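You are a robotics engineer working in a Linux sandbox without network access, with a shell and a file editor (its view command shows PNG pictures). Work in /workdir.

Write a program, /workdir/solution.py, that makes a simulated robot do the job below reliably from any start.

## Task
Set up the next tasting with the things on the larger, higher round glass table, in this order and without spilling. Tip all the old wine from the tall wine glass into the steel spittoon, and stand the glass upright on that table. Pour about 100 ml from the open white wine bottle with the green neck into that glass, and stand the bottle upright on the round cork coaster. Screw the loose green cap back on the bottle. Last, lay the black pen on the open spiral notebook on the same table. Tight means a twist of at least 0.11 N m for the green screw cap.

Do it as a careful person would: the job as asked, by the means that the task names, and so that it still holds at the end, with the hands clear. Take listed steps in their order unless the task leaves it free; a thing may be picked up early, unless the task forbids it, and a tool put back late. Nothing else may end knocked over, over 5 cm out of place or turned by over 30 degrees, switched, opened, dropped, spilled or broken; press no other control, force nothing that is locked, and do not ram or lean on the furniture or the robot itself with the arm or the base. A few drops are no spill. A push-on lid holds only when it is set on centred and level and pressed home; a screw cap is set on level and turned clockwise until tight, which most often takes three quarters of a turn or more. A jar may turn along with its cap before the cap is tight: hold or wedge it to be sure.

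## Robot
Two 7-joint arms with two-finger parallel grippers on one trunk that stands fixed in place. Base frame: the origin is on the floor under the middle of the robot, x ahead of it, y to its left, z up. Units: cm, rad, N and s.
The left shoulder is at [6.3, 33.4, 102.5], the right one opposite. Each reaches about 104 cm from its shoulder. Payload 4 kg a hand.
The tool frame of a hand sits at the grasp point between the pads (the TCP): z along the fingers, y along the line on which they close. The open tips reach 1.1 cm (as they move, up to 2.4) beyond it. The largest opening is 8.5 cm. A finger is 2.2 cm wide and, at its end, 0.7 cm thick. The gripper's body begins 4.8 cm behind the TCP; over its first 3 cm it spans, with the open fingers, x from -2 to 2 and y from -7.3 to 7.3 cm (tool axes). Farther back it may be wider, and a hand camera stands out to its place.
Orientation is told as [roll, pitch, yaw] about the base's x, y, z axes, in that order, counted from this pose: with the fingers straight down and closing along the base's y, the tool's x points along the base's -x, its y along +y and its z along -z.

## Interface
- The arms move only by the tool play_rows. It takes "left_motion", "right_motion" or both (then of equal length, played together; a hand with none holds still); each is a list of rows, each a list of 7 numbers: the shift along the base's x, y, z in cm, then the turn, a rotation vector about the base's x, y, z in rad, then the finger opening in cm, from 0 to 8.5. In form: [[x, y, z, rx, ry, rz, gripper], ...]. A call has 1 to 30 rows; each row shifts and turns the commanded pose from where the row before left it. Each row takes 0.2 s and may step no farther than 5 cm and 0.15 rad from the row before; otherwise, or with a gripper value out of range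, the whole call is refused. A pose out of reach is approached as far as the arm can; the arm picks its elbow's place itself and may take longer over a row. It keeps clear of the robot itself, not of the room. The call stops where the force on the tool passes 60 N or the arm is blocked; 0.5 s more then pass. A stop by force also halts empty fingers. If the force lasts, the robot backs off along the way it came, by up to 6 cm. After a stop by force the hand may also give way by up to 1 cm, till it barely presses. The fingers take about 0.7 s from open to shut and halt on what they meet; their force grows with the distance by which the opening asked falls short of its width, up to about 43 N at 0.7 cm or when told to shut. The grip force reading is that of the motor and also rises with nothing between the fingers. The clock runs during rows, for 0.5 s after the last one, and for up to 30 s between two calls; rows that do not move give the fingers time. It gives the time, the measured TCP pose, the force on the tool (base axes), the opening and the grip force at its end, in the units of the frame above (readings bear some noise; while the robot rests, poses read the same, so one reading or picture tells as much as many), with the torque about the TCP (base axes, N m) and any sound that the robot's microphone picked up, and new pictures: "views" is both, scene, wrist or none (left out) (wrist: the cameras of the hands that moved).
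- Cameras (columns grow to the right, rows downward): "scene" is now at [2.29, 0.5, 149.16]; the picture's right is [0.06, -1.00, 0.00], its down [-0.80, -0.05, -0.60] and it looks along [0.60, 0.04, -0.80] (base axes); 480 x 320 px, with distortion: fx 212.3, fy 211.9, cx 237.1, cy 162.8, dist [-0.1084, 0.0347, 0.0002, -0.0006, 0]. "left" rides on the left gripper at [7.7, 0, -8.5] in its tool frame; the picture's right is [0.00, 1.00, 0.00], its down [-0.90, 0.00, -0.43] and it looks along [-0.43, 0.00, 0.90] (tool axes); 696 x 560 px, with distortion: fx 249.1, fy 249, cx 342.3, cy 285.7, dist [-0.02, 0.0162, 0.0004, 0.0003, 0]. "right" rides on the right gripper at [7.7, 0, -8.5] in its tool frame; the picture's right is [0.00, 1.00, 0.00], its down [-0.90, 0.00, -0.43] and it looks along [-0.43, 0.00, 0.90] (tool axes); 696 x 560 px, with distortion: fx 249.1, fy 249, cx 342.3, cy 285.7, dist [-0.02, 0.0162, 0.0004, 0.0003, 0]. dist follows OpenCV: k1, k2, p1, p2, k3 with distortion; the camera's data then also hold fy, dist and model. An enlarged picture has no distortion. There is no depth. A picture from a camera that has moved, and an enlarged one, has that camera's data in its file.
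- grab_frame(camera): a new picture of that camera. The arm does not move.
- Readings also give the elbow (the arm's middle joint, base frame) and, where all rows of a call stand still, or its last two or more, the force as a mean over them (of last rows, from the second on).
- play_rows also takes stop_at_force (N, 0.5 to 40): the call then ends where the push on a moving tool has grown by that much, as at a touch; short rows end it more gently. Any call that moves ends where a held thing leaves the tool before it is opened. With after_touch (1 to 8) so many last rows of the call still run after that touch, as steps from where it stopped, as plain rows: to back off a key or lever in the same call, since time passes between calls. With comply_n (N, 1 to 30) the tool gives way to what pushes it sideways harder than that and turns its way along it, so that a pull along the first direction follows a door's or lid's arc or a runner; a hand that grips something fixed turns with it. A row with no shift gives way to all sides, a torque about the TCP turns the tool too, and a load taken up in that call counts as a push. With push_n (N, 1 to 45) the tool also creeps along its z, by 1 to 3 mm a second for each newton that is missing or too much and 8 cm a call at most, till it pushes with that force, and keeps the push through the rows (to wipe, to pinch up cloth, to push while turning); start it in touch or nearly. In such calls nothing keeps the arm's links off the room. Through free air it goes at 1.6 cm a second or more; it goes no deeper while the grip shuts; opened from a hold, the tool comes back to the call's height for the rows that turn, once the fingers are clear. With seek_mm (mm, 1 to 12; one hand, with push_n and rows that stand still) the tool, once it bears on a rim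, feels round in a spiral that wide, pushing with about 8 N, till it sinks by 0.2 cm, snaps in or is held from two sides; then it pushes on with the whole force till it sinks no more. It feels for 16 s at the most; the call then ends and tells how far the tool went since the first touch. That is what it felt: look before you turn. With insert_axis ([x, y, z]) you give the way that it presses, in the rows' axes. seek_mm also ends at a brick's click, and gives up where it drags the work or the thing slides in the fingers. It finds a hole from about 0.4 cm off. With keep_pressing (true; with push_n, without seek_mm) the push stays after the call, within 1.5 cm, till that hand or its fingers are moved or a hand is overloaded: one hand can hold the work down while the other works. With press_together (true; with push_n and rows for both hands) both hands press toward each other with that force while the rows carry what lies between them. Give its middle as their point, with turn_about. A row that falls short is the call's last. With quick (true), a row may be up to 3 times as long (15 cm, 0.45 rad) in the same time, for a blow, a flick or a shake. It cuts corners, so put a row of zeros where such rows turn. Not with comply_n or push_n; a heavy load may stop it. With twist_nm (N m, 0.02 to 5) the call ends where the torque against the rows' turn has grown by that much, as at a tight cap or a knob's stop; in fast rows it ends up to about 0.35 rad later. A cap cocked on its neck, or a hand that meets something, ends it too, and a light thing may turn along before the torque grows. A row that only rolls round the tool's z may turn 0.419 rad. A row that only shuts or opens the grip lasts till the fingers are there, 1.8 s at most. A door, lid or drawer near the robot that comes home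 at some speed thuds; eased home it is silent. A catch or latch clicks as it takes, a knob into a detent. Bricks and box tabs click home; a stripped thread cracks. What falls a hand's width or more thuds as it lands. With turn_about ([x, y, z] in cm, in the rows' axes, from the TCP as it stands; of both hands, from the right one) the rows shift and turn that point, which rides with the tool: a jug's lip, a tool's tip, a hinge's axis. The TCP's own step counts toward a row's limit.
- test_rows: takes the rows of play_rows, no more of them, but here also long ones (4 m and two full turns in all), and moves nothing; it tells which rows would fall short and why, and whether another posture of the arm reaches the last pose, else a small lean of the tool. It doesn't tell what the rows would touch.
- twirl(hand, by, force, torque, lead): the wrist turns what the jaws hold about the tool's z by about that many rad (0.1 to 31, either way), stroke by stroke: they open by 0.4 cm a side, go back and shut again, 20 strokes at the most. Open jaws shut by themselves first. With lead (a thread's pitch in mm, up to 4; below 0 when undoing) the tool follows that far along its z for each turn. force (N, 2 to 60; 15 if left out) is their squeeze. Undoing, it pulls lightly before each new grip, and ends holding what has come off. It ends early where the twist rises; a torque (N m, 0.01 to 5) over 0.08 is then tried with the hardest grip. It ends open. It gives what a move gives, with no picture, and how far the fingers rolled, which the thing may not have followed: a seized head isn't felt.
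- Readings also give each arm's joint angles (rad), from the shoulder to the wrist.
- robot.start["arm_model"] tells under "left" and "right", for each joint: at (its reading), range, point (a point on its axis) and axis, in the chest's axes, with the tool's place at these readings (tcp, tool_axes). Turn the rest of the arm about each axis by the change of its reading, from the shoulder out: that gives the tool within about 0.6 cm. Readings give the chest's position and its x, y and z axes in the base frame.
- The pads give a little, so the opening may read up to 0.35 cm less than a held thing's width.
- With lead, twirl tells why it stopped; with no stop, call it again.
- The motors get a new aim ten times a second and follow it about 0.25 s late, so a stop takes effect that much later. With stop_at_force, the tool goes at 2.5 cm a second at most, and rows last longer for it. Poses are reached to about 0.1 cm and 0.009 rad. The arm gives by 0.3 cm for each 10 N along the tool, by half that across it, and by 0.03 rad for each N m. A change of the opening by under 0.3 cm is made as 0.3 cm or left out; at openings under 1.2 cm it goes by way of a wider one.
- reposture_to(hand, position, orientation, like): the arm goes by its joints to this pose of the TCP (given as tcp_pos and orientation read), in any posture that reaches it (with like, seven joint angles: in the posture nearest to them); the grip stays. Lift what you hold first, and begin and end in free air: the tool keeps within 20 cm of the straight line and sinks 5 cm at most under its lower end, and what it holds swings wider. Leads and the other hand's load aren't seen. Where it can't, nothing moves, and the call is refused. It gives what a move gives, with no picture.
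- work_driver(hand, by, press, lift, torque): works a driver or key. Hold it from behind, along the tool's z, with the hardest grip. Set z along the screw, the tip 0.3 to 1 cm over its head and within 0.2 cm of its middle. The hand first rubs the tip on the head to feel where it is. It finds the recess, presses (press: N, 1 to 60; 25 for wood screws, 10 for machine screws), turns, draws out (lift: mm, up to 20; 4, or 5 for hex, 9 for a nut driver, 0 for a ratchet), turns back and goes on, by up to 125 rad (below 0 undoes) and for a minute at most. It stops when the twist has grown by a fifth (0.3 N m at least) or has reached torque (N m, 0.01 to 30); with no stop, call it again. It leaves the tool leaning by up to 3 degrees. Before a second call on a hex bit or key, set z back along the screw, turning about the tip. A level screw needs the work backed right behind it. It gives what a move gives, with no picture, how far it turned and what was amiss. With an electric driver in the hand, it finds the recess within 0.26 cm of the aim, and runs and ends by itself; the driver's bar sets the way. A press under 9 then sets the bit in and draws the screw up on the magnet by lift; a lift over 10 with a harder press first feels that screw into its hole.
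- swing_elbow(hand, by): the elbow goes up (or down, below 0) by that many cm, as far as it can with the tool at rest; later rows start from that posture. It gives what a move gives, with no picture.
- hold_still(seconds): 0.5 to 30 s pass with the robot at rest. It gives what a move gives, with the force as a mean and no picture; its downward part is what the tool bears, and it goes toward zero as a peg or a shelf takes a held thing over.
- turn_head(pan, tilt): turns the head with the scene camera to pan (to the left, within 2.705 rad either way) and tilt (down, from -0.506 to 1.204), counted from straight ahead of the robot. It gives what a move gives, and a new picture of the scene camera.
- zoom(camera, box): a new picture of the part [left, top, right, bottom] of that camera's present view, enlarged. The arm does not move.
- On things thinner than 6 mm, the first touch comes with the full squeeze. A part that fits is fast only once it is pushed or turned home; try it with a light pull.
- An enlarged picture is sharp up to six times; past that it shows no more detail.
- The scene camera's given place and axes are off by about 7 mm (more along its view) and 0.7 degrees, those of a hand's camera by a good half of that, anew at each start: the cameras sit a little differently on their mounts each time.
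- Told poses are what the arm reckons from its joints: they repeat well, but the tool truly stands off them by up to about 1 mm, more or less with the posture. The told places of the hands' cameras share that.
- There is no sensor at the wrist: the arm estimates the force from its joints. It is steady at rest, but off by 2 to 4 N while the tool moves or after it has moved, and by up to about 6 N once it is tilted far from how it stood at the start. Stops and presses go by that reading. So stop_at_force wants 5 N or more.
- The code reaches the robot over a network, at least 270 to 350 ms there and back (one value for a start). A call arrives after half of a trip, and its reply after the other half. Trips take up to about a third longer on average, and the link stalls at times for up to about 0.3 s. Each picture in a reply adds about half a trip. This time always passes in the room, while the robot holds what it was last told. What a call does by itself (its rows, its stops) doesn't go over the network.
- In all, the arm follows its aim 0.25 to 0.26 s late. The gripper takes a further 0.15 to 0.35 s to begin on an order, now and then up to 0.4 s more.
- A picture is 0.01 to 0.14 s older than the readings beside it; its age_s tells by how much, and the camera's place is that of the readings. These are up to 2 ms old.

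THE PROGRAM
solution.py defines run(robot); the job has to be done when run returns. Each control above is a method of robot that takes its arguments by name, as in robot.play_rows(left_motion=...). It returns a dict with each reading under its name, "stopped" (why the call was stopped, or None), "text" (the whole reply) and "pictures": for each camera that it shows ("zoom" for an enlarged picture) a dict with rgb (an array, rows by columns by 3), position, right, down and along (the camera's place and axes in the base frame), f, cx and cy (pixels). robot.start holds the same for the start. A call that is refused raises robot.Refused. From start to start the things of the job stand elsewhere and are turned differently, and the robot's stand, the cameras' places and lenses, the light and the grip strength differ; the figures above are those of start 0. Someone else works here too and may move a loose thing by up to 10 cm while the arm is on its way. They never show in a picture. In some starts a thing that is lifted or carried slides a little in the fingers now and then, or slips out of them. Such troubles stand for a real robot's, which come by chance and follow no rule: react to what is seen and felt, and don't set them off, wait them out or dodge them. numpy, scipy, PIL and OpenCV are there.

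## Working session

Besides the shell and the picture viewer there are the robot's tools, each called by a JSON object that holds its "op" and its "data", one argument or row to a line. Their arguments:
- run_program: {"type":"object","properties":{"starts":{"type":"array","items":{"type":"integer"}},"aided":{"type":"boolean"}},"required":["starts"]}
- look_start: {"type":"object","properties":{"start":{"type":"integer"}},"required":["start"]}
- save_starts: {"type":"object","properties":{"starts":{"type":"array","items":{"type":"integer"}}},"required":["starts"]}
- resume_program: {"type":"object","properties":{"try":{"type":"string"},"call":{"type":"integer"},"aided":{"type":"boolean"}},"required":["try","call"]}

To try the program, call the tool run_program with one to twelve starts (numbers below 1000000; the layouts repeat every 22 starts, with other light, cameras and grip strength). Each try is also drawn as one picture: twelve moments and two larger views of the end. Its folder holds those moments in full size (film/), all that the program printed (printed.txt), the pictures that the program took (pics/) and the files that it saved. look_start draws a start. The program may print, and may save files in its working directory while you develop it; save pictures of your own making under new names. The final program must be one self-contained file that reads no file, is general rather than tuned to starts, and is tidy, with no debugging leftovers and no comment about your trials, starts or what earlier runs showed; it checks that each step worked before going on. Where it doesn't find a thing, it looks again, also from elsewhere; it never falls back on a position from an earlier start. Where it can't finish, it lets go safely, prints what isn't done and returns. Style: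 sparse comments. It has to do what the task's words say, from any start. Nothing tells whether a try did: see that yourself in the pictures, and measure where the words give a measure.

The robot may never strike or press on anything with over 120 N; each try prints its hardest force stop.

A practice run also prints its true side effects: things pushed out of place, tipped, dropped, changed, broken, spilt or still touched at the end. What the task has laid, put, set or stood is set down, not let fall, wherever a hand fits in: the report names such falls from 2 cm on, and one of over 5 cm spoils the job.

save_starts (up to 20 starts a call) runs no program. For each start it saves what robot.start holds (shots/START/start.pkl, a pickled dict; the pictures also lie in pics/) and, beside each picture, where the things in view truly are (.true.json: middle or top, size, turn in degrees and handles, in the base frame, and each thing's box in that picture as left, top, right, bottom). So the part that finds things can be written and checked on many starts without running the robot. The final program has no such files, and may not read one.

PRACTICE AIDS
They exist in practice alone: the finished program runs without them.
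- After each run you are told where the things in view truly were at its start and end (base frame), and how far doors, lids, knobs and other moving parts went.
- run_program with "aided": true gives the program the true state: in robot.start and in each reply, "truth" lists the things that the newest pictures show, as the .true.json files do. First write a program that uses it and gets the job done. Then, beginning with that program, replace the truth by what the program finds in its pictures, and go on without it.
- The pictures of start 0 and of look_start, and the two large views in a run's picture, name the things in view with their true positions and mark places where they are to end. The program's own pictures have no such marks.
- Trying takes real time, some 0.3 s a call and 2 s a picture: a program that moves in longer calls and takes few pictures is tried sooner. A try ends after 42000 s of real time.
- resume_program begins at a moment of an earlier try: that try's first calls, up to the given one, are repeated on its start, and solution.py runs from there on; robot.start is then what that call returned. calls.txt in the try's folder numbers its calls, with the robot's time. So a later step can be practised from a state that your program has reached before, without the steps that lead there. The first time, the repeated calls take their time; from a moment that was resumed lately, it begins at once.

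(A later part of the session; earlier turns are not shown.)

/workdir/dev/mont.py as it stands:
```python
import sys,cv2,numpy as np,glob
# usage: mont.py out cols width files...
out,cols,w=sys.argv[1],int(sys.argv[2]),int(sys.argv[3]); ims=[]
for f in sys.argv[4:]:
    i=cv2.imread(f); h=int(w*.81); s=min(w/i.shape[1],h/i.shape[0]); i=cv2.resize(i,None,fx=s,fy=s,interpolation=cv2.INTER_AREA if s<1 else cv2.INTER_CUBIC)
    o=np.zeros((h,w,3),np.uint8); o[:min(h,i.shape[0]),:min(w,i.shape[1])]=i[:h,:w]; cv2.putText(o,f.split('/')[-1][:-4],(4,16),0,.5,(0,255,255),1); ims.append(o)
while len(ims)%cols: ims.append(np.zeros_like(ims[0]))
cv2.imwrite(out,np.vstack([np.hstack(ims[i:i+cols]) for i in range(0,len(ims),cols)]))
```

View /workdir/runs/017_start46/film.png

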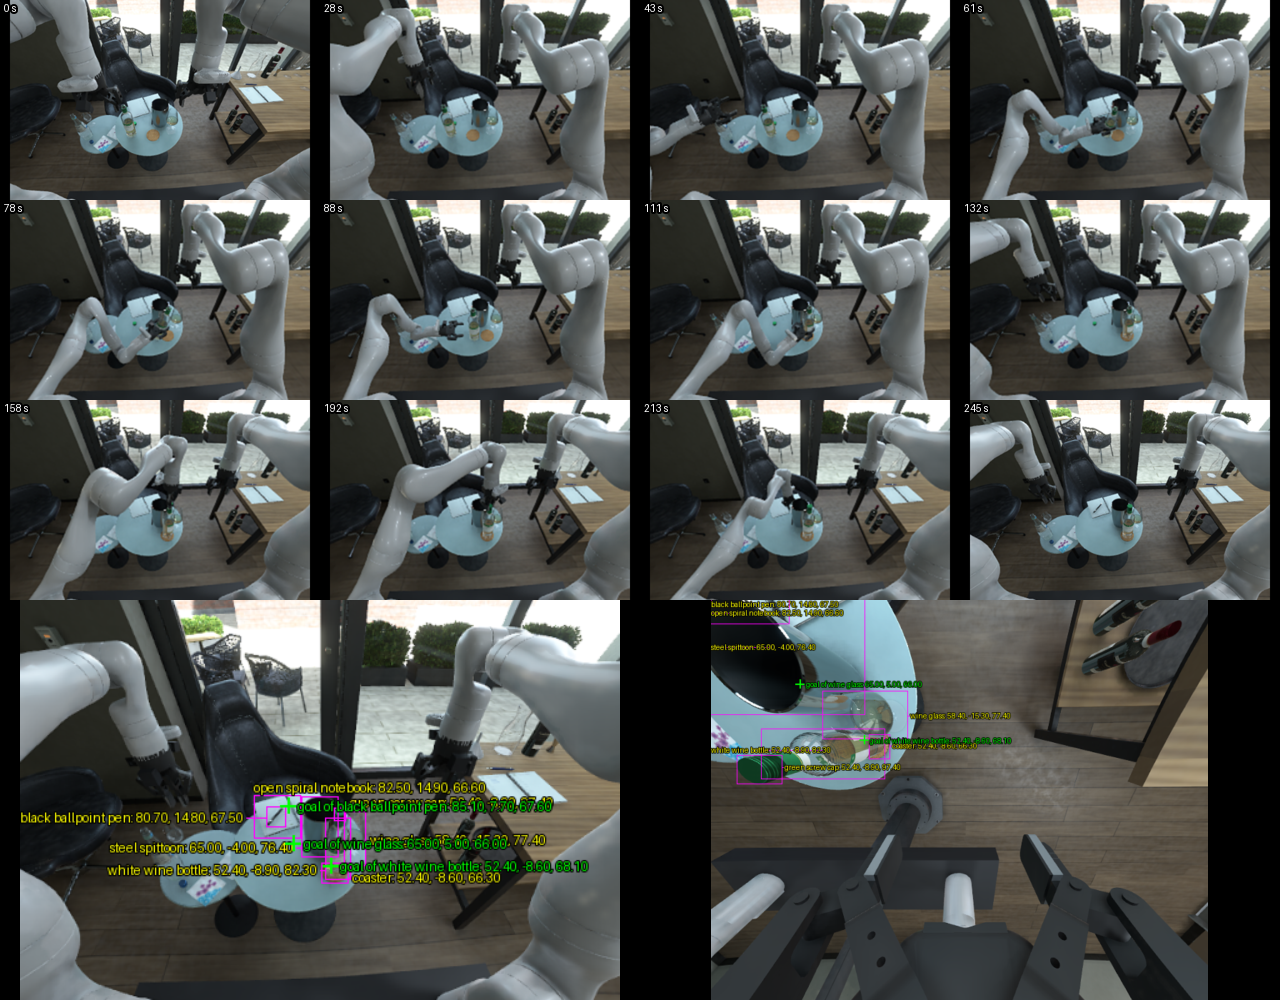

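```bash
cd /workdir/runs/017_start46; sed -n 20,47p calls.txt | tr '\n' ';'; echo; grep -n "^2[4-9] \|^3[0-9] " log.txt | cut -c1-110 | grep "zoom\|grab"; ls pics/*.png | sed -n 10,32p | tr '\n' ' '; python3 /workdir/dev/mont.py /workdir/dev/v/a.png 5 320 $(ls pics/*.png | sed -n 13,32p)
```

```text
20 47.6 s zoom;21 50.8 s play_rows;22 52.7 s play_rows;23 54.5 s play_rows;24 54.9 s zoom;25 55.5 s grab_frame;26 56.0 s zoom;27 57.5 s test_rows;28 60.8 s play_rows;29 61.2 s zoom;30 61.8 s zoom;31 62.4 s grab_frame;32 63.0 s zoom;33 64.6 s test_rows;34 66.8 s play_rows;35 67.2 s zoom;36 67.8 s zoom;37 68.3 s grab_frame;38 68.9 s zoom;39 70.5 s test_rows;40 72.2 s play_rows;41 72.7 s zoom;42 74.4 s play_rows;43 75.9 s play_rows;44 77.8 s play_rows;45 79.9 s play_rows;46 80.3 s zoom;47 81.0 s zoom;
29:24 zoom cpu 0.0 wall 1.4 t 54.5  {'camera': 'scene', 'box': [126, 129, 313, 254]}
30:25 grab_frame cpu 0.0 wall 2.4 t 54.5  {'camera': 'left'}
31:26 zoom cpu 0.0 wall 1.9 t 54.5  {'camera': 'right', 'box': [0, 53, 461, 424]}
36:29 zoom cpu 0.0 wall 2.1 t 60.8  {'camera': 'scene', 'box': [189, 190, 269, 243]}
38:30 zoom cpu 0.0 wall 2.2 t 60.8  {'camera': 'scene', 'box': [126, 129, 313, 254]}
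39:31 grab_frame cpu 0.0 wall 2.7 t 60.8  {'camera': 'left'}
40:32 zoom cpu 0.0 wall 2.6 t 60.8  {'camera': 'right', 'box': [0, 53, 461, 424]}
45:35 zoom cpu 0.0 wall 1.8 t 66.8  {'camera': 'scene', 'box': [196, 190, 276, 243]}
47:36 zoom cpu 0.0 wall 2.0 t 66.8  {'camera': 'scene', 'box': [126, 129, 313, 254]}
48:37 grab_frame cpu 0.0 wall 2.8 t 66.8  {'camera': 'left'}
49:38 zoom cpu 0.0 wall 2.2 t 66.8  {'camera': 'right', 'box': [0, 53, 461, 424]}
pics/013_zoom.png pics/015_zoom.png pics/016_zoom.png pics/024_zoom.png pics/025_zoom.png pics/030_zoom.png pics/031_left.png pics/032_zoom.png pics/036_zoom.png pics/038_zoom.png pics/039_left.png pics/040_zoom.png pics/044_zoom.png pics/045_zoom.png pics/046_left.png pics/047_zoom.png pics/051_zoom.png pics/057_zoom.png pics/058_zoom.png pics/059_zoom.png pics/060_zoom.png pics/061_left.png pics/063_zoom.png 
```

View /workdir/dev/v/a.png

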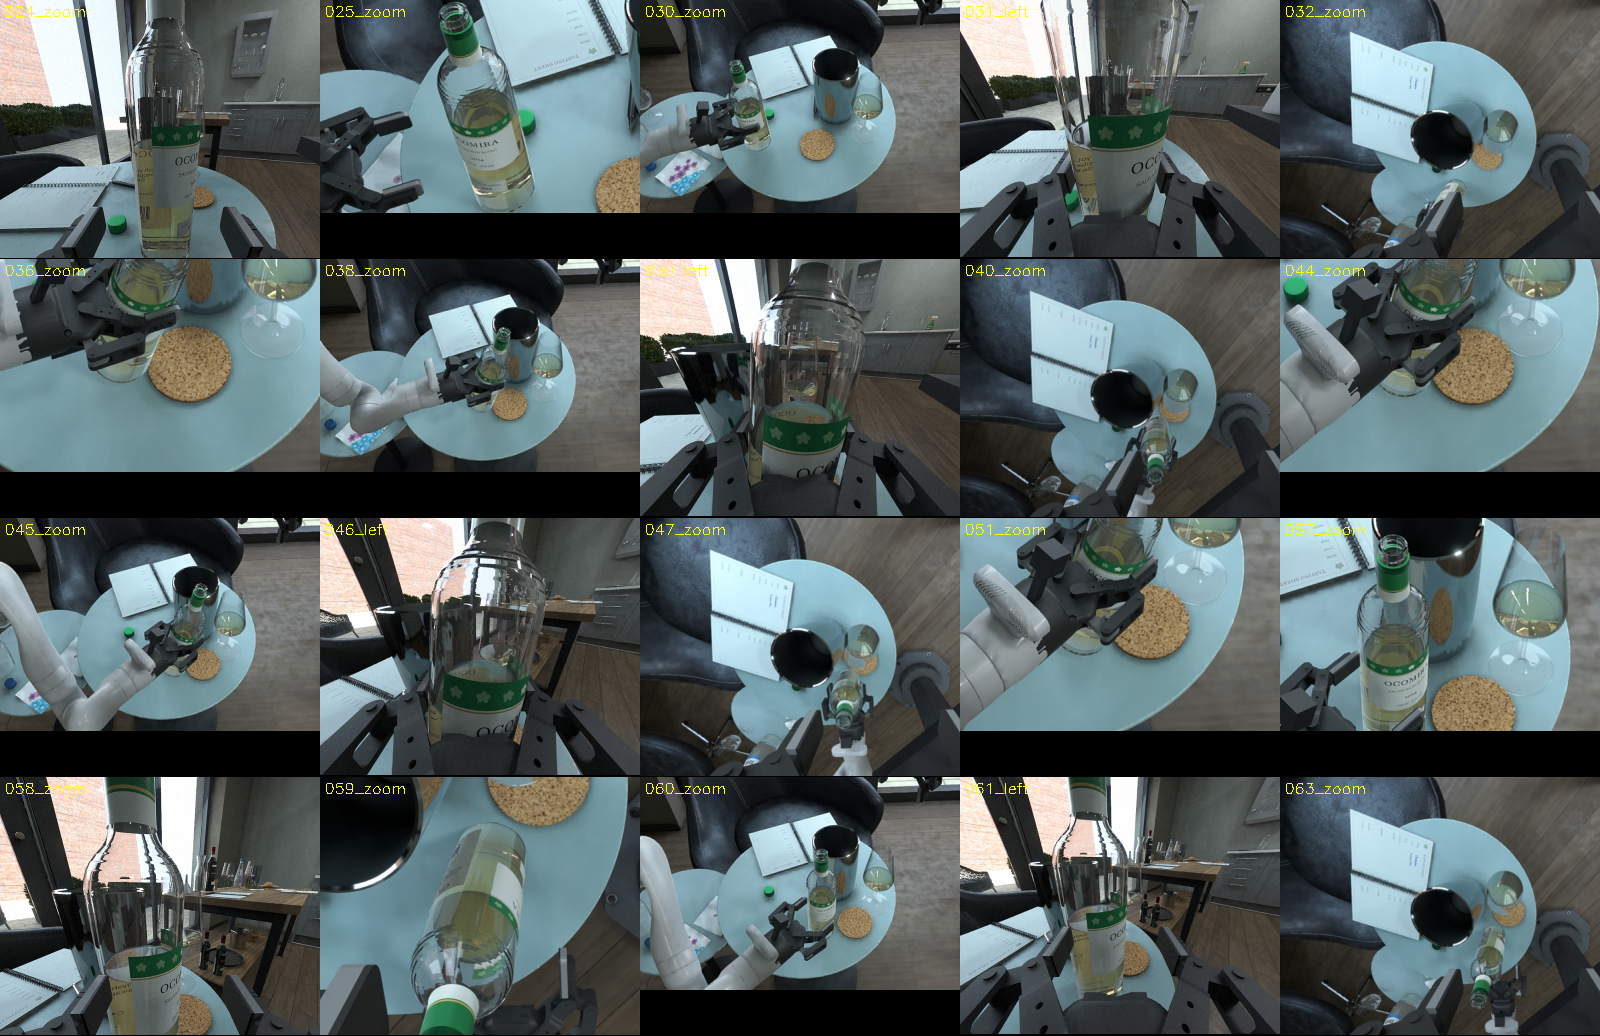

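```bash
cd /workdir; wc -l dev/src/*.py; cat dev/src/10_head.py dev/src/20_arm.py
```

```text
  292 dev/src/10_head.py
  335 dev/src/20_arm.py
  120 dev/src/30_view.py
  211 dev/src/35_fit.py
  195 dev/src/40_scene.py
  157 dev/src/50_steps.py
  248 dev/src/60_job.py
  240 dev/src/70_finish.py
 1798 total
"""Sets up a wine tasting: empty the glass, pour 100 ml, cap the bottle, lay down the pen.

Lengths are in cm, poses are 4 x 4 matrices in the base frame.
"""
from collections import namedtuple
from itertools import product

import cv2
import numpy as np
from scipy.spatial.transform import Rotation

HANDS = ('left', 'right')
CAMERAS = ('scene', *HANDS)
UP = np.array([0., 0., 1.])
TOOL_ZERO = np.diag([-1., 1., -1.])
OPEN, GIVE = 8.5, .03

TABLE_Z, TABLE_R = 66.0, 27.35
COASTER_R, COASTER_H = 5.0, 0.6
CAP_R, CAP_H = 1.58, 1.8
GLASS_H, FOOT_R, RIM_R = 22.9, 4.15, 2.8
BOTTLE_H, BOTTLE_R, NECK_R, MOUTH_R = 31.4, 3.65, 1.5, 1.35
SLEEVE = (26.5, 30.1)
SPITTOON_H, SPITTOON_R, SPITTOON_FOOT_R = 20.8, 6.15, 5.4
PEN_LENGTH, PEN_R = 14.0, 0.55
BOOK_SIZE, PAGE_H = (31.0, 21.0), 0.8

# Upright things as stacked cylinders: radius, bottom, top.
SHAPES = {
    'glass': [(FOOT_R, 0, .5), (.7, .5, 9.5), (2.4, 9.5, 10.7), (4.3, 10.7, 15), (3.9, 15, 19), (3.4, 19, GLASS_H)],
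    'bottle': [(BOTTLE_R, 0, 22.5), (3.1, 22.5, 24), (2.2, 24, 25.3), (1.6, 25.3, BOTTLE_H + .3)],
    'spittoon': [(r, 3.5 * i, 3.5 * (i + 1)) for i, r in enumerate((5.75, 6, 6.15, 6.25, 6.35, 6.35))],
    'cap': [(CAP_R, 0, CAP_H)],
    'coaster': [(COASTER_R, 0, COASTER_H)],
}
# Inside of the wine glass: height, radius.
BOWL = np.array([(9.6, 0), (9.75, .7), (10.5, 1.9), (11.3, 3.2), (11.9, 3.85), (12.6, 4.15), (13.2, 4.17),
                 (14, 4.1), (GLASS_H, 2.7)])
# Cylinders to keep out of (x, y, radius, bottom, top): the robot's stand, and the furniture round the table.
STAND = [(0, 0, 8, 0, 160), (-983.5, 0, 1000, 0, 74.5)]
FURNITURE = [(-6, 52, 5.5, 0, 87), (7, 53, 5, 0, 73), (1038, 0, 1000, 0, 115), (0, -1075, 1000, 0, 95)]
# How far a camera's given place (cm) and axes (rad) may be off, and how sharply a thing's edges are defined.
MOUNT_ERROR = {name: share * np.array([.4, .4, .7, .009, .009, .009]) for name, share in (('scene', 1), ('left', .6), ('right', .6))}
EDGE_ERROR = {'table': .08, 'spittoon': .12, 'glass': .07, 'notebook': .2}
# How far a fit may shift (cm) and turn (rad) the things that do not just slide about.
FREEDOM = {'spittoon': (3, 3, .5, .1, .1, 0), 'pen': (3, 3, 0, 0, 0, .3), 'notebook': (3, 3, 0, 0, 0, .3)}
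# The share of a thing's outline that must show as edges for it to count as seen.
SUPPORT = {'spittoon': .45, 'bottle': .5, 'coaster': .5, 'notebook': .5, 'glass': .33, 'cap': .45, 'pen': .3}
# Places to look from, beside the table's middle: ahead, outward, up, and the camera's side.
VANTAGES = [(-9, 21, 45, 50), (3, 14, 43, 10), (-20, 16, 43, 110)]
# The opening with which the fingers come to a thing, and the one that they read when they hold it.
GRASPS = {'glass': (4.5, .6), 'bottle': (OPEN, 7.15), 'cap': (5.2, 3.15), 'pen': (2.6, 1.05), 'spittoon': (3., .7)}
GLASS_GRASP, BOTTLE_GRASP, CAP_GRASP, BACK_OFF = 6.3, 12., 2.7, 9.
# Pouring: ml wanted and by how much less will do, the bottle's range of tilt, and how long the wine runs on (s).
MEASURE, SHORTFALL = 100., 12.
FIRST_TILT, LAST_TILT, POUR_LAG = 72., 97., 1.
TABLE_COLOUR = np.array([135., 168., 180.])


class Trouble(Exception):
    """A step went wrong in a way that another attempt may mend."""


class GiveUp(Exception):
    """The job cannot be finished."""


# ---------------------------------------------------------------- geometry

def unit(v):
    v = np.asarray(v, float)
    return v / np.linalg.norm(v, axis=-1, keepdims=True)


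def heading(degrees):
    a = np.radians(degrees)
    return np.stack([np.cos(a), np.sin(a), 0 * a], -1)


def bearing(v):
    return float(np.degrees(np.arctan2(v[1], v[0])))


def at(xy, z):
    return np.array([xy[0], xy[1], z], float)


def apart(a, b):
    return float(np.hypot(a[0] - b[0], a[1] - b[1]))


def turn(axis, degrees):
    return Rotation.from_rotvec(unit(axis) * np.radians(degrees)).as_matrix()


def pose(position, axes=np.eye(3)):
    m = np.eye(4)
    m[:3, :3], m[:3, 3] = axes, position
    return m


def shifted(m, by):
    return pose(m[:3, 3] + by, m[:3, :3])


def rolled(m, degrees):
    return m @ pose((0, 0, 0), turn(UP, degrees))


def carry(m, points):
    return np.asarray(points) @ m[:3, :3].T + m[:3, 3]


def axes_along(z, x):
    z = unit(z)
    x = unit(x - z * (x @ z))
    return np.column_stack([x, np.cross(z, x), z])


def level_hand(yaw):
    """Fingers level and pointing along yaw, camera on top."""
    return axes_along(heading(yaw), UP)


def hanging_hand(yaw):
    """Fingers down, camera on the side of yaw."""
    return axes_along(-UP, heading(yaw))


def euler(axes):
    m = axes @ TOOL_ZERO
    yaw = np.arctan2(m[1, 0], m[0, 0])
    m = turn(UP, -np.degrees(yaw)) @ m
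    return [float(np.arctan2(-m[1, 2], m[1, 1])), float(np.arctan2(-m[2, 0], m[0, 0])), float(yaw)]


def difference(a, b):
    return b[:3, 3] - a[:3, 3], Rotation.from_matrix(b[:3, :3] @ a[:3, :3].T).as_rotvec()


def trace(keys, step=2.0, swing=0.12):
    """Evenly spaced poses along straight legs between the key poses."""
    out = [keys[0][None]]
    for a, b in zip(keys, keys[1:]):
        shift, spin = difference(a, b)
        n = int(np.ceil(max(np.linalg.norm(shift) / step, np.linalg.norm(spin) / swing, 1)))
        t = np.arange(1, n + 1)[:, None] / n
        leg = np.tile(a, (n, 1, 1))
        leg[:, :3, 3] += t * shift
        leg[:, :3, :3] = Rotation.from_rotvec(t * spin).as_matrix() @ a[:3, :3]
        out.append(leg)
    return np.concatenate(out)


def eased(steps):
    """Shares of a way that is so many full steps long, with shorter steps at both ends."""
    n = max(1, int(np.ceil(steps)) + (2 if steps > 1 else 0))
    speed = np.minimum(3, np.minimum(np.arange(1, n + 1), np.arange(n, 0, -1)))
    return np.cumsum(speed) / speed.sum()


def fingertip(gap):
    return 2.42 - 1.32 * (gap / OPEN) ** 2.7


def hand_balls(gap):
    """Gripper, cameras and wrist as balls (x, y, z, radius) in the tool frame."""
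    tip, y, bend = fingertip(gap), gap / 2, .67 - .8 * gap / OPEN
    pivot = np.array([y + 2.7, tip - 5.1])
    knuckle = np.array([3.06 + 3.18 * np.cos(bend), -8.3 + 3.18 * np.sin(bend)])
    balls = [(0, 0, -10, 3.9), (0, 0, -13.5, 4.1), (0, 0, -17, 4.3), (0, 0, -21, 4.3), (0, 0, -25, 4.5),
             (0, 0, -30, 5.4), (8.2, 0, -9.6, 2.9), (5, 0, -11, 1.6), (6.3, 0, -16.3, 2.1)]
    for s in (-1, 1):
        balls += [(x, s * (y + .35), tip - z, .5) for x in (-.65, .65) for z in (.5, 1.6)]
        balls += [(0, s * (y + .9), tip - 3.1, 1.15), (0, s * 1.6, -7.6, 2.3), (6.3, s * 2.9, -16.3, 2)]
        balls += [(x, s * (y + .8), tip - 5, 1.1) for x in (-.9, .9)]
        balls += [(0, s * p[0], p[1], 1.35) for p in (pivot, (pivot + knuckle) / 2, knuckle)]
    return np.array(balls, float)


def shape_balls(name):
    """A thing as balls in its own frame, whose origin is the middle of its foot."""
    def ring(r, z, size, n):
        return [(*(r * heading(a))[:2], z, size) for a in np.arange(n) * 360 / n]
    if name == 'glass':
        balls = ring(FOOT_R - .3, .3, .4, 14) + ring(RIM_R - .3, GLASS_H - .4, .45, 12) + ring(2.8, 12.7, 1.55, 10)
        balls += [(0, 0, 14.5, 4.1), (0, 0, 17, 3.7), (0, 0, 19.5, 3.3), (0, 0, 10.5, 1.3)]
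    elif name == 'bottle':
        balls = ring(2.7, .9, 1, 8) + [(0, 0, z, 3.7) for z in np.arange(3.6, 22, 2.2)]
        balls += [(0, 0, 24, 2.1)] + [(0, 0, z, 1.55) for z in (26, 27.3, 28.6, 29.9)] + ring(.9, 31, .5, 6)
    elif name == 'spittoon':
        balls = ring(4.5, 1, 1.1, 12) + ring(5.4, 19.9, 1.1, 14) + [(0, 0, z, 5.8 + z / 26) for z in (6, 9, 12, 14.5)]
    elif name == 'pen':
        balls = [(x, 0, PEN_R, .7) for x in np.linspace(-6.5, 6.5, 10)]
    else:
        balls = [(0, 0, CAP_H / 2, CAP_R)]
    return np.array(balls, float)


def place_balls(poses, balls):
    centres = np.einsum('...ij,bj->...bi', poses[..., :3, :3], balls[:, :3]) + poses[..., None, :3, 3]
    return np.concatenate([centres, np.broadcast_to(balls[:, 3:], centres.shape[:-1] + (1,))], -1)


def lowest(m, balls):
    placed = place_balls(m, balls)
    return float((placed[:, 2] - placed[:, 3]).min())


def to_cylinders(balls, cylinders):
    """Least gap between the balls on the last axis but one and upright cylinders."""
    if not len(cylinders):
        return np.full(balls.shape[:-2], 99.)
    x, y, z, size = (balls[..., i, None].astype(np.float32) for i in range(4))
    cx, cy, r, bottom, top = np.asarray(cylinders, np.float32).T
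    out, over = np.sqrt((x - cx) ** 2 + (y - cy) ** 2) - r, np.maximum(bottom - z, z - top)
    outside = np.sqrt(np.maximum(out, 0) ** 2 + np.maximum(over, 0) ** 2)
    return (outside + np.minimum(np.maximum(out, over), 0) - size).min((-1, -2))


def to_balls(balls, others):
    a, b = balls[..., :3], others[:, :3]
    squares = (a * a).sum(-1)[..., None] + (b * b).sum(-1) - 2 * a @ b.T
    return (np.sqrt(np.maximum(squares, 0)) - balls[..., 3:] - others[:, 3]).min((-1, -2))


class Linkage:
    """An arm's kinematics, for many postures at once."""

    def __init__(self, model, chest):
        self.zero = np.array(model['at'])
        self.low, self.high = np.array(model['range']).T
        self.points, self.axes = carry(chest, model['point']), unit(model['axis']) @ chest[:3, :3].T
        self.tool = chest @ pose(model['tcp'], Rotation.from_matrix(np.transpose(model['tool_axes'])).as_matrix())
        self.cross = np.array([np.cross(np.eye(3), a) for a in self.axes])

    def forward(self, q):
        """Tool poses, and a point on each joint's axis with that axis."""
        d = (q - self.zero)[..., None, None]
        turns = np.eye(3) + np.sin(d) * self.cross + (1 - np.cos(d)) * (self.cross @ self.cross)
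        rot, shift = np.tile(np.eye(3), (len(q), 1, 1)), np.zeros((len(q), 3))
        points, axes = np.empty((len(q), 7, 3)), np.empty((len(q), 7, 3))
        for i in range(7):
            points[:, i], axes[:, i] = rot @ self.points[i] + shift, rot @ self.axes[i]
            rot = rot @ turns[:, i]
            shift = points[:, i] - rot @ self.points[i]
        tool = np.tile(np.eye(4), (len(q), 1, 1))
        tool[:, :3, :3], tool[:, :3, 3] = rot @ self.tool[:3, :3], rot @ self.tool[:3, 3] + shift
        return tool, points, axes

    def approach(self, q, goals):
        """One least-motion step toward the goals, as the arm takes it; also the error before it, in m and rad."""
        tool, points, axes = self.forward(q)
        jac = np.concatenate([np.cross(axes, tool[:, None, :3, 3] - points) / 100, axes], 2)
        spin = Rotation.from_matrix(goals[:, :3, :3] @ tool[:, :3, :3].transpose(0, 2, 1)).as_rotvec()
        error = np.concatenate([(goals[:, :3, 3] - tool[:, :3, 3]) / 100, spin], 1)
        free = np.ones_like(q)
        for _ in range(2):
            part = jac * free[..., None]
            dq = (part @ np.linalg.solve(part.transpose(0, 2, 1) @ part + 2e-5 * np.eye(6), error[..., None]))[..., 0]
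            stuck = (q <= self.low) & (dq < 0) | (q >= self.high) & (dq > 0)
            if not stuck.any():
                break
            free[stuck] = 0
        dq *= np.minimum(1, .3 / np.abs(dq).max(1, keepdims=True).clip(1e-9))
        return np.clip(q + dq, self.low, self.high), np.linalg.norm(error, axis=1)

    def follow(self, q, paths):
        """Postures along each path, and the error left at each pose."""
        n = max(len(p) for p in paths)
        goals = np.array([p[np.minimum(np.arange(n), len(p) - 1)] for p in paths])
        q = np.tile(q, (len(paths), 1))
        postures, errors = np.empty((len(paths), n, 7)), np.empty((len(paths), n))
        for k in range(n):
            for _ in range(3):
                q, errors[:, k] = self.approach(q, goals[:, k])
            postures[:, k] = q
        return postures, errors

    def spare_reach(self, poses):
        """How much farther from the shoulder the wrist could be at each of the tool's poses."""
        shoulder, elbow, wrist = self.points[1::2]
        wrists = poses[:, :3] @ np.linalg.solve(self.tool, np.append(wrist, 1))
        return np.linalg.norm(elbow - shoulder) + np.linalg.norm(wrist - elbow) - np.linalg.norm(wrists - shoulder, axis=1)

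    def limb_balls(self, q):
        points = self.forward(q)[1]
        shoulder, elbow, wrist = points[:, 1], points[:, 3], points[:, 5]
        centres = [shoulder + t * (elbow - shoulder) for t in np.linspace(0, 1, 7)]
        centres += [elbow + t * (wrist - elbow) for t in np.linspace(.2, .8, 4)]
        centres = np.stack(centres, 1)
        return np.concatenate([centres, np.full(centres.shape[:2] + (1,), 5.4)], 2)
# ---------------------------------------------------------------- arms

# Postures high above the table's side, alike for both arms, and one on the way between them.
HANGING = np.array([0, .3, 0, 1.35, 0, 1.49, 0])
LEVEL = np.array([-.8, .55, 0, 2.3, 1.7, -1.55, 0])
BETWEEN = np.array([-.4, .2, 0, 1.75, .85, -.05, 0])

# A stretch of motion: key poses, finger gap, balls of what is held (tool frame), and things that it may touch.
Leg = namedtuple('Leg', 'keys gap load skip', defaults=(None, ()))
Option = namedtuple('Option', 'legs cost tag', defaults=(0., None))


class Link:
    """The robot, with its latest readings."""

    def __init__(self, robot):
        self.robot, self.readings = robot, robot.start

    def __call__(self, control, **arguments):
        try:
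            reply = getattr(self.robot, control)(**arguments)
        except self.robot.Refused as refusal:
            raise Trouble(f'{control} was refused: {refusal}') from refusal
        if 'left_tcp_pos' in reply:
            self.readings = reply
        return reply

    def now(self):
        return float(self.readings['time_s'])


class Arm:
    def __init__(self, link, name):
        start = link.robot.start
        self.link, self.name = link, name
        self.side = 1 if name == 'left' else -1
        self.linkage = Linkage(start['arm_model'][name], pose(start['chest position'], np.transpose(start['chest axes'])))
        self.aim, self.gap = self.pose, OPEN
        self.held, self.grip, self.width = None, None, 0.

    def reading(self, key):
        return np.array(self.link.readings[f'{self.name}_{key}'])

    @property
    def pose(self):
        return pose(self.reading('tcp_pos'), Rotation.from_euler('xyz', self.reading('orientation')).as_matrix() @ TOOL_ZERO)

    @property
    def joints(self):
        return self.reading('joint angles')

    @property
    def rest(self):
        return LEVEL if self.joints[5] < 0 else HANGING

    @property
    def opening(self):
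        return float(self.reading('finger_gap'))

    @property
    def span(self):
        return self.width if self.held else self.gap

    @property
    def load(self):
        return place_balls(self.grip, shape_balls(self.held)) if self.held else None

    def balls(self, without=None):
        parts = [place_balls(self.pose, hand_balls(min(self.opening, OPEN))), self.linkage.limb_balls(self.joints[None])[0]]
        return np.vstack(parts + ([place_balls(self.pose, self.load)] if self.held not in (None, without) else []))

    def holding(self, place):
        """The tool pose that brings the held thing to that place."""
        return place @ np.linalg.inv(self.grip)

    def rows(self, poses):
        return [[float(v) for v in np.concatenate(difference(a, b))] + [float(self.gap)]
                for a, b in zip([self.aim, *poses], poses)]

    def play(self, poses, **options):
        """One row for each pose. Returns whether a force or twist stop that was asked for ended it."""
        for i in range(0, len(poses), 30):
            part = poses[i:i + 30]
            stopped = self.link('play_rows', **{f'{self.name}_motion': self.rows(part)}, **options)['stopped']
            self.aim = part[-1]
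            if 'push_n' in options:
                self.aim = self.pose @ pose(options['push_n'] * GIVE * UP)
            elif self.astray() and not stopped:
                self.wait(.7)
                stopped = 'it fell short' if self.astray() else None
            if stopped:
                self.aim = self.pose
                if 'as was asked' in stopped:
                    return True
                raise Trouble(f'the {self.name} arm did not get there: {stopped}')
        return False

    def astray(self):
        shift, spin = difference(self.pose, self.aim)
        return np.linalg.norm(shift) > .9 or np.linalg.norm(spin) > .07

    def move(self, *keys, step=3.5, swing=.12):
        """Straight legs through the key poses, each eased in and out."""
        poses = []
        for a, b in zip([self.aim, *keys], keys):
            shift, spin = difference(a, b)
            length = max(np.linalg.norm(shift) / step, np.linalg.norm(spin) / swing)
            if length < 1e-3:
                continue
            leg = [pose(a[:3, 3] + t * shift, Rotation.from_rotvec(t * spin).as_matrix() @ a[:3, :3]) for t in eased(length)]
            if len(poses) + len(leg) > 30:
                self.play(poses)
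                poses = []
            poses += leg
        self.play(poses)

    def feel(self, depths, force):
        """Creeps down through the depths until it touches something; returns whether it did."""
        return self.play([shifted(self.aim, -depth * UP) for depth in depths], stop_at_force=force)

    def fingers(self, gap):
        self.gap = gap
        self.link('play_rows', **{f'{self.name}_motion': self.rows([self.aim])})
        return self.opening

    def wait(self, seconds):
        self.link('hold_still', seconds=seconds)

    def can_play(self, keys):
        keys = keys if len(keys) <= 30 else [keys[int(i)] for i in np.linspace(0, len(keys) - 1, 30)]
        try:
            return 'every row is in reach' in self.link('test_rows', **{f'{self.name}_motion': self.rows(keys)})['text']
        except Trouble:
            return True

    def posture_pose(self, q):
        return self.linkage.forward(q[None])[0][0]

    def posture_for(self, goal, seed):
        postures, errors = self.linkage.follow(seed, [trace([self.posture_pose(seed), goal, goal])])
        return postures[0, -1] if errors[0, -1] < .004 else None

    def take_posture(self, q):
        goal = self.posture_pose(q)
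        reply = self.link('reposture_to', hand=self.name, position=goal[:3, 3].tolist(), orientation=euler(goal[:3, :3]),
                          like=q.tolist())
        self.aim = self.pose
        if reply['stopped']:
            raise Trouble(f'the {self.name} arm was stopped: {reply["stopped"]}')


class Planner:
    """Picks motions that keep clear of everything and that the joints can follow."""

    def __init__(self, arms, scene):
        self.arms, self.scene = arms, scene
        self.random = np.random.default_rng(0)

    def partner(self, arm):
        return self.arms[HANDS[arm.name == 'left']]

    def other_arm(self, arm, skip):
        return np.array([[0, 0, -99., 0]]) if 'arm' in skip else self.partner(arm).balls()

    def gauge(self, arm, gap, load=None, skip=()):
        """A function that gives the clearance of the hand and its load at many poses."""
        hand, other = hand_balls(gap), self.other_arm(arm, skip)
        tall = np.vstack([self.scene.cylinders(skip), self.scene.room(), (6, 33, 6, 0, 108), (6, -33, 6, 0, 108)])
        flat = self.scene.flat_cylinders(skip)
        balls = hand if load is None else np.vstack([hand, load])
        low = len(hand) if 'table' in skip else len(balls)

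        def clearance(poses):
            placed = place_balls(poses, balls)
            gaps = np.minimum(to_cylinders(placed, tall), to_cylinders(placed[:, :low], flat) + .5)
            near = other[to_balls(other[:, None], place_balls(poses[::3], np.array([[0, 0, -12, 26.]]))[:, 0]) < 6]
            return np.minimum(gaps, to_balls(placed, near) - 2) if len(near) else gaps
        return clearance

    @staticmethod
    def crowding(gaps):
        return float((np.maximum(0, 3 - gaps) ** 2).sum() + 6 * max(0, 2 - gaps.min()) ** 2)

    def strain(self, arm, paths, skip=(), lead_in=None, seed=None):
        """What each path costs the joints; infinite where they cannot follow it or a limb hits something."""
        postures, errors = arm.linkage.follow(arm.joints if seed is None else seed, paths)
        solid = np.vstack([self.scene.cylinders(), self.scene.room(), self.scene.flat_cylinders()[:1]])
        other, costs = self.other_arm(arm, skip), []
        for i, path in enumerate(paths):
            part = slice(lead_in[i] if lead_in else 0, len(path))
            q = postures[i, part]
            limbs = arm.linkage.limb_balls(q[::2])
            gap = min(to_cylinders(limbs, solid).min(), to_balls(limbs, other).min() - 2)
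            margin = np.minimum(q - arm.linkage.low, arm.linkage.high - q)
            margin[:, 3] = np.minimum(margin[:, 3] + .1, q[:, 3] - .25)
            margin = np.minimum(margin.min(1), np.abs(q[:, 5]))
            bad = errors[i, part].max() > .004 or gap < .5
            costs.append(np.inf if bad else 400 * max(0, .25 - margin.min()) ** 2 + 2 * max(0, 4 - gap) ** 2)
        return np.array(costs)

    def rank(self, arm, options, enough=6, seed=None):
        """The options that can be done, coming from the present posture or from the seed; best first."""
        gauges, rated, start = {}, [], arm.aim if seed is None else arm.posture_pose(seed)
        for option in options:
            cost, paths = option.cost, []
            for leg in option.legs:
                key = (leg.gap, id(leg.load), leg.skip)
                if key not in gauges:
                    gauges[key] = self.gauge(arm, *leg[1:])
                paths.append(trace(leg.keys, 1.5))
                gaps = gauges[key](paths[-1])
                cost += self.crowding(gaps) if gaps.min() >= .25 else np.inf
                if cost == np.inf:
                    break
            else:
                rated.append((cost, option, np.concatenate(paths)))
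        rated.sort(key=lambda r: r[0])
        ranked = []
        for i in range(0, len(rated), 40):
            batch = rated[i:i + 40]
            if len(ranked) >= enough and batch[0][0] > ranked[enough - 1].cost:
                break
            leads = [trace([start, path[0]], 3, .2) for _, _, path in batch]
            strains = self.strain(arm, [np.concatenate([lead, r[2]]) for lead, r in zip(leads, batch)],
                                  batch[0][1].legs[0].skip, [len(lead) for lead in leads], seed)
            ranked += [r[1]._replace(cost=r[0] + s) for r, s in zip(batch, strains) if s < np.inf]
            ranked.sort(key=lambda o: o.cost)
        return ranked[:enough]

    def detour(self, arm, goal):
        """Random points on a way to the goal, and the share of the turn that is done at each."""
        rnd = self.random
        a, b = arm.aim[:3, 3], goal[:3, 3]
        cruise = max(a[2], b[2]) + rnd.choice([0, rnd.uniform(0, 8), rnd.uniform(0, 40)])
        spread = rnd.choice([0, 3, 8])
        first, last = (at(p[:2] + rnd.normal(0, spread, 2), cruise if rnd.random() < .7 else rnd.uniform(p[2], cruise))
                       for p in (a, b))
        middle = at((first + last)[:2] / 2 + rnd.normal(0, rnd.choice([0, 6, 14]), 2), max(first[2], last[2]))
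        aside = a + rnd.choice([0, 3, 6]) * heading(rnd.uniform(0, 360)) + rnd.uniform(0, 1.5) * UP
        inward = rnd.choice([0, rnd.uniform(0, 20)]) * unit(at(arm.linkage.points[1] - middle, 0))
        return np.array([aside, first + inward / 2, middle + inward, last + inward / 2]), np.array([0, 0, rnd.choice([0, .5, .5, 1]), 1])

    def routes(self, arm, goal):
        """Ways to the goal that keep clear of everything, best first."""
        start = arm.aim
        clearance = self.gauge(arm, arm.span, arm.load)

        def room(poses):
            return np.minimum(clearance(poses), arm.linkage.spare_reach(poses))
        ends = room(np.array([start, goal])) - .15
        if arm.linkage.spare_reach(goal[None])[0] < 0:
            return
        spin = difference(start, goal)[1]

        def rate(points, shares):
            keys = [start] + [pose(p, Rotation.from_rotvec(s * spin).as_matrix() @ start[:3, :3])
                              for p, s in zip(points, shares)] + [goal]
            path = trace(keys)
            gaps, steps = room(path), np.arange(len(path))
            least = np.minimum(1.5, np.minimum(ends[0] + .15 * steps, ends[1] + .15 * steps[::-1]))
            return self.crowding(gaps) + len(path) / 2 + 1e4 * (gaps < least).any(), points, shares, keys[1:], gaps.min()

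        found = [rate([], [])]
        if found[0][4] > 3:
            yield [found[0][3]]
        found += [rate(*self.detour(arm, goal)) for _ in range(120)]
        for spread in (4, 2, 1):
            found.sort(key=lambda f: f[0])
            found += [rate(f[1] + self.random.normal(0, spread, (4, 3)) * (self.random.random((4, 1)) < .5), f[2])
                      for f in found[:6] if len(f[1]) for _ in range(7)]
        found = sorted((f for f in found if f[0] < 1e4), key=lambda f: f[0])
        for i in range(0, len(found), 30):
            yield [f[3] for f in found[i:i + 30]]

    def go(self, arm, goal, then=()):
        """Moves to the goal so that the key poses in `then` can follow. Returns False, unmoved, if it finds no way."""
        for ways in self.routes(arm, goal):
            strains = self.strain(arm, [trace([arm.aim, *keys, *then]) for keys in ways])
            for i in np.argsort(strains + .3 * np.arange(len(ways)))[:2]:
                if strains[i] < np.inf and arm.can_play([*ways[i], *then]):
                    arm.move(*ways[i])
                    return True
        return False

    def begin(self, arm, options, what, rest=None):
        """Moves to the beginning of the best option, and returns that option.

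        With a rest posture, it makes room with the other hand and comes by way of that posture if need be.
        """
        remedies = [lambda: None]
        if rest is not None:
            remedies = [lambda: self.ready(arm, rest), lambda: self.retreat(self.partner(arm)), lambda: self.park(arm, rest)]
        for remedy in remedies:
            remedy()
            for option in self.rank(arm, options):
                keys = [key for leg in option.legs for key in leg.keys]
                if self.go(arm, keys[0], keys[1:]):
                    return option
        raise Trouble(f'there is no clear way to {what}')

    def glide(self, arm, posture):
        """Takes the tool the way that it goes when the joints turn evenly. Returns False, unmoved, if that is not clear."""
        poses = arm.linkage.forward(np.linspace(arm.joints, posture, 300))[0]
        turns = Rotation.from_matrix(poses[1:, :3, :3] @ poses[:-1, :3, :3].transpose(0, 2, 1)).magnitude()
        length = np.cumsum(np.maximum(np.linalg.norm(np.diff(poses[:, :3, 3], axis=0), axis=1) / 3.8, turns / .12))
        path = poses[1:][np.searchsorted(length, eased(length[-1]) * length[-1] - 1e-9)]
        gaps = self.gauge(arm, arm.span, arm.load)(path)
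        if (gaps < np.minimum(3, gaps[0] - .1)).any() or self.strain(arm, [path])[0] == np.inf:
            return False
        arm.play(path)
        return True

    def retreat(self, arm):
        """Takes the hand to the place of its rest posture, after rising first if things are in the way."""
        here, there = arm.aim, arm.posture_pose(arm.rest)
        if max(np.linalg.norm(d) for d in difference(here, there)) < .1 or self.glide(arm, arm.rest):
            return
        for above in (pose(at(p[:2, 3], there[2, 3] + 4), here[:3, :3]) for p in (here, there)):
            if self.go(arm, above) and self.glide(arm, arm.rest):
                return
        if not self.go(arm, there) and arm.aim[2, 3] < there[2, 3]:
            raise Trouble(f'there is no clear way back for the {arm.name} hand')

    def park(self, arm, rest):
        """Takes the arm, elbow and all, to a rest posture."""
        self.retreat(arm)
        if arm.rest is not rest:
            arm.take_posture(BETWEEN)
        if np.abs(arm.joints - rest).max() > .2:
            arm.take_posture(rest)

    def ready(self, arm, rest):
        """Bends the wrist the way that it is bent in that rest posture."""
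        if arm.rest is not rest:
            self.park(arm, rest)
```

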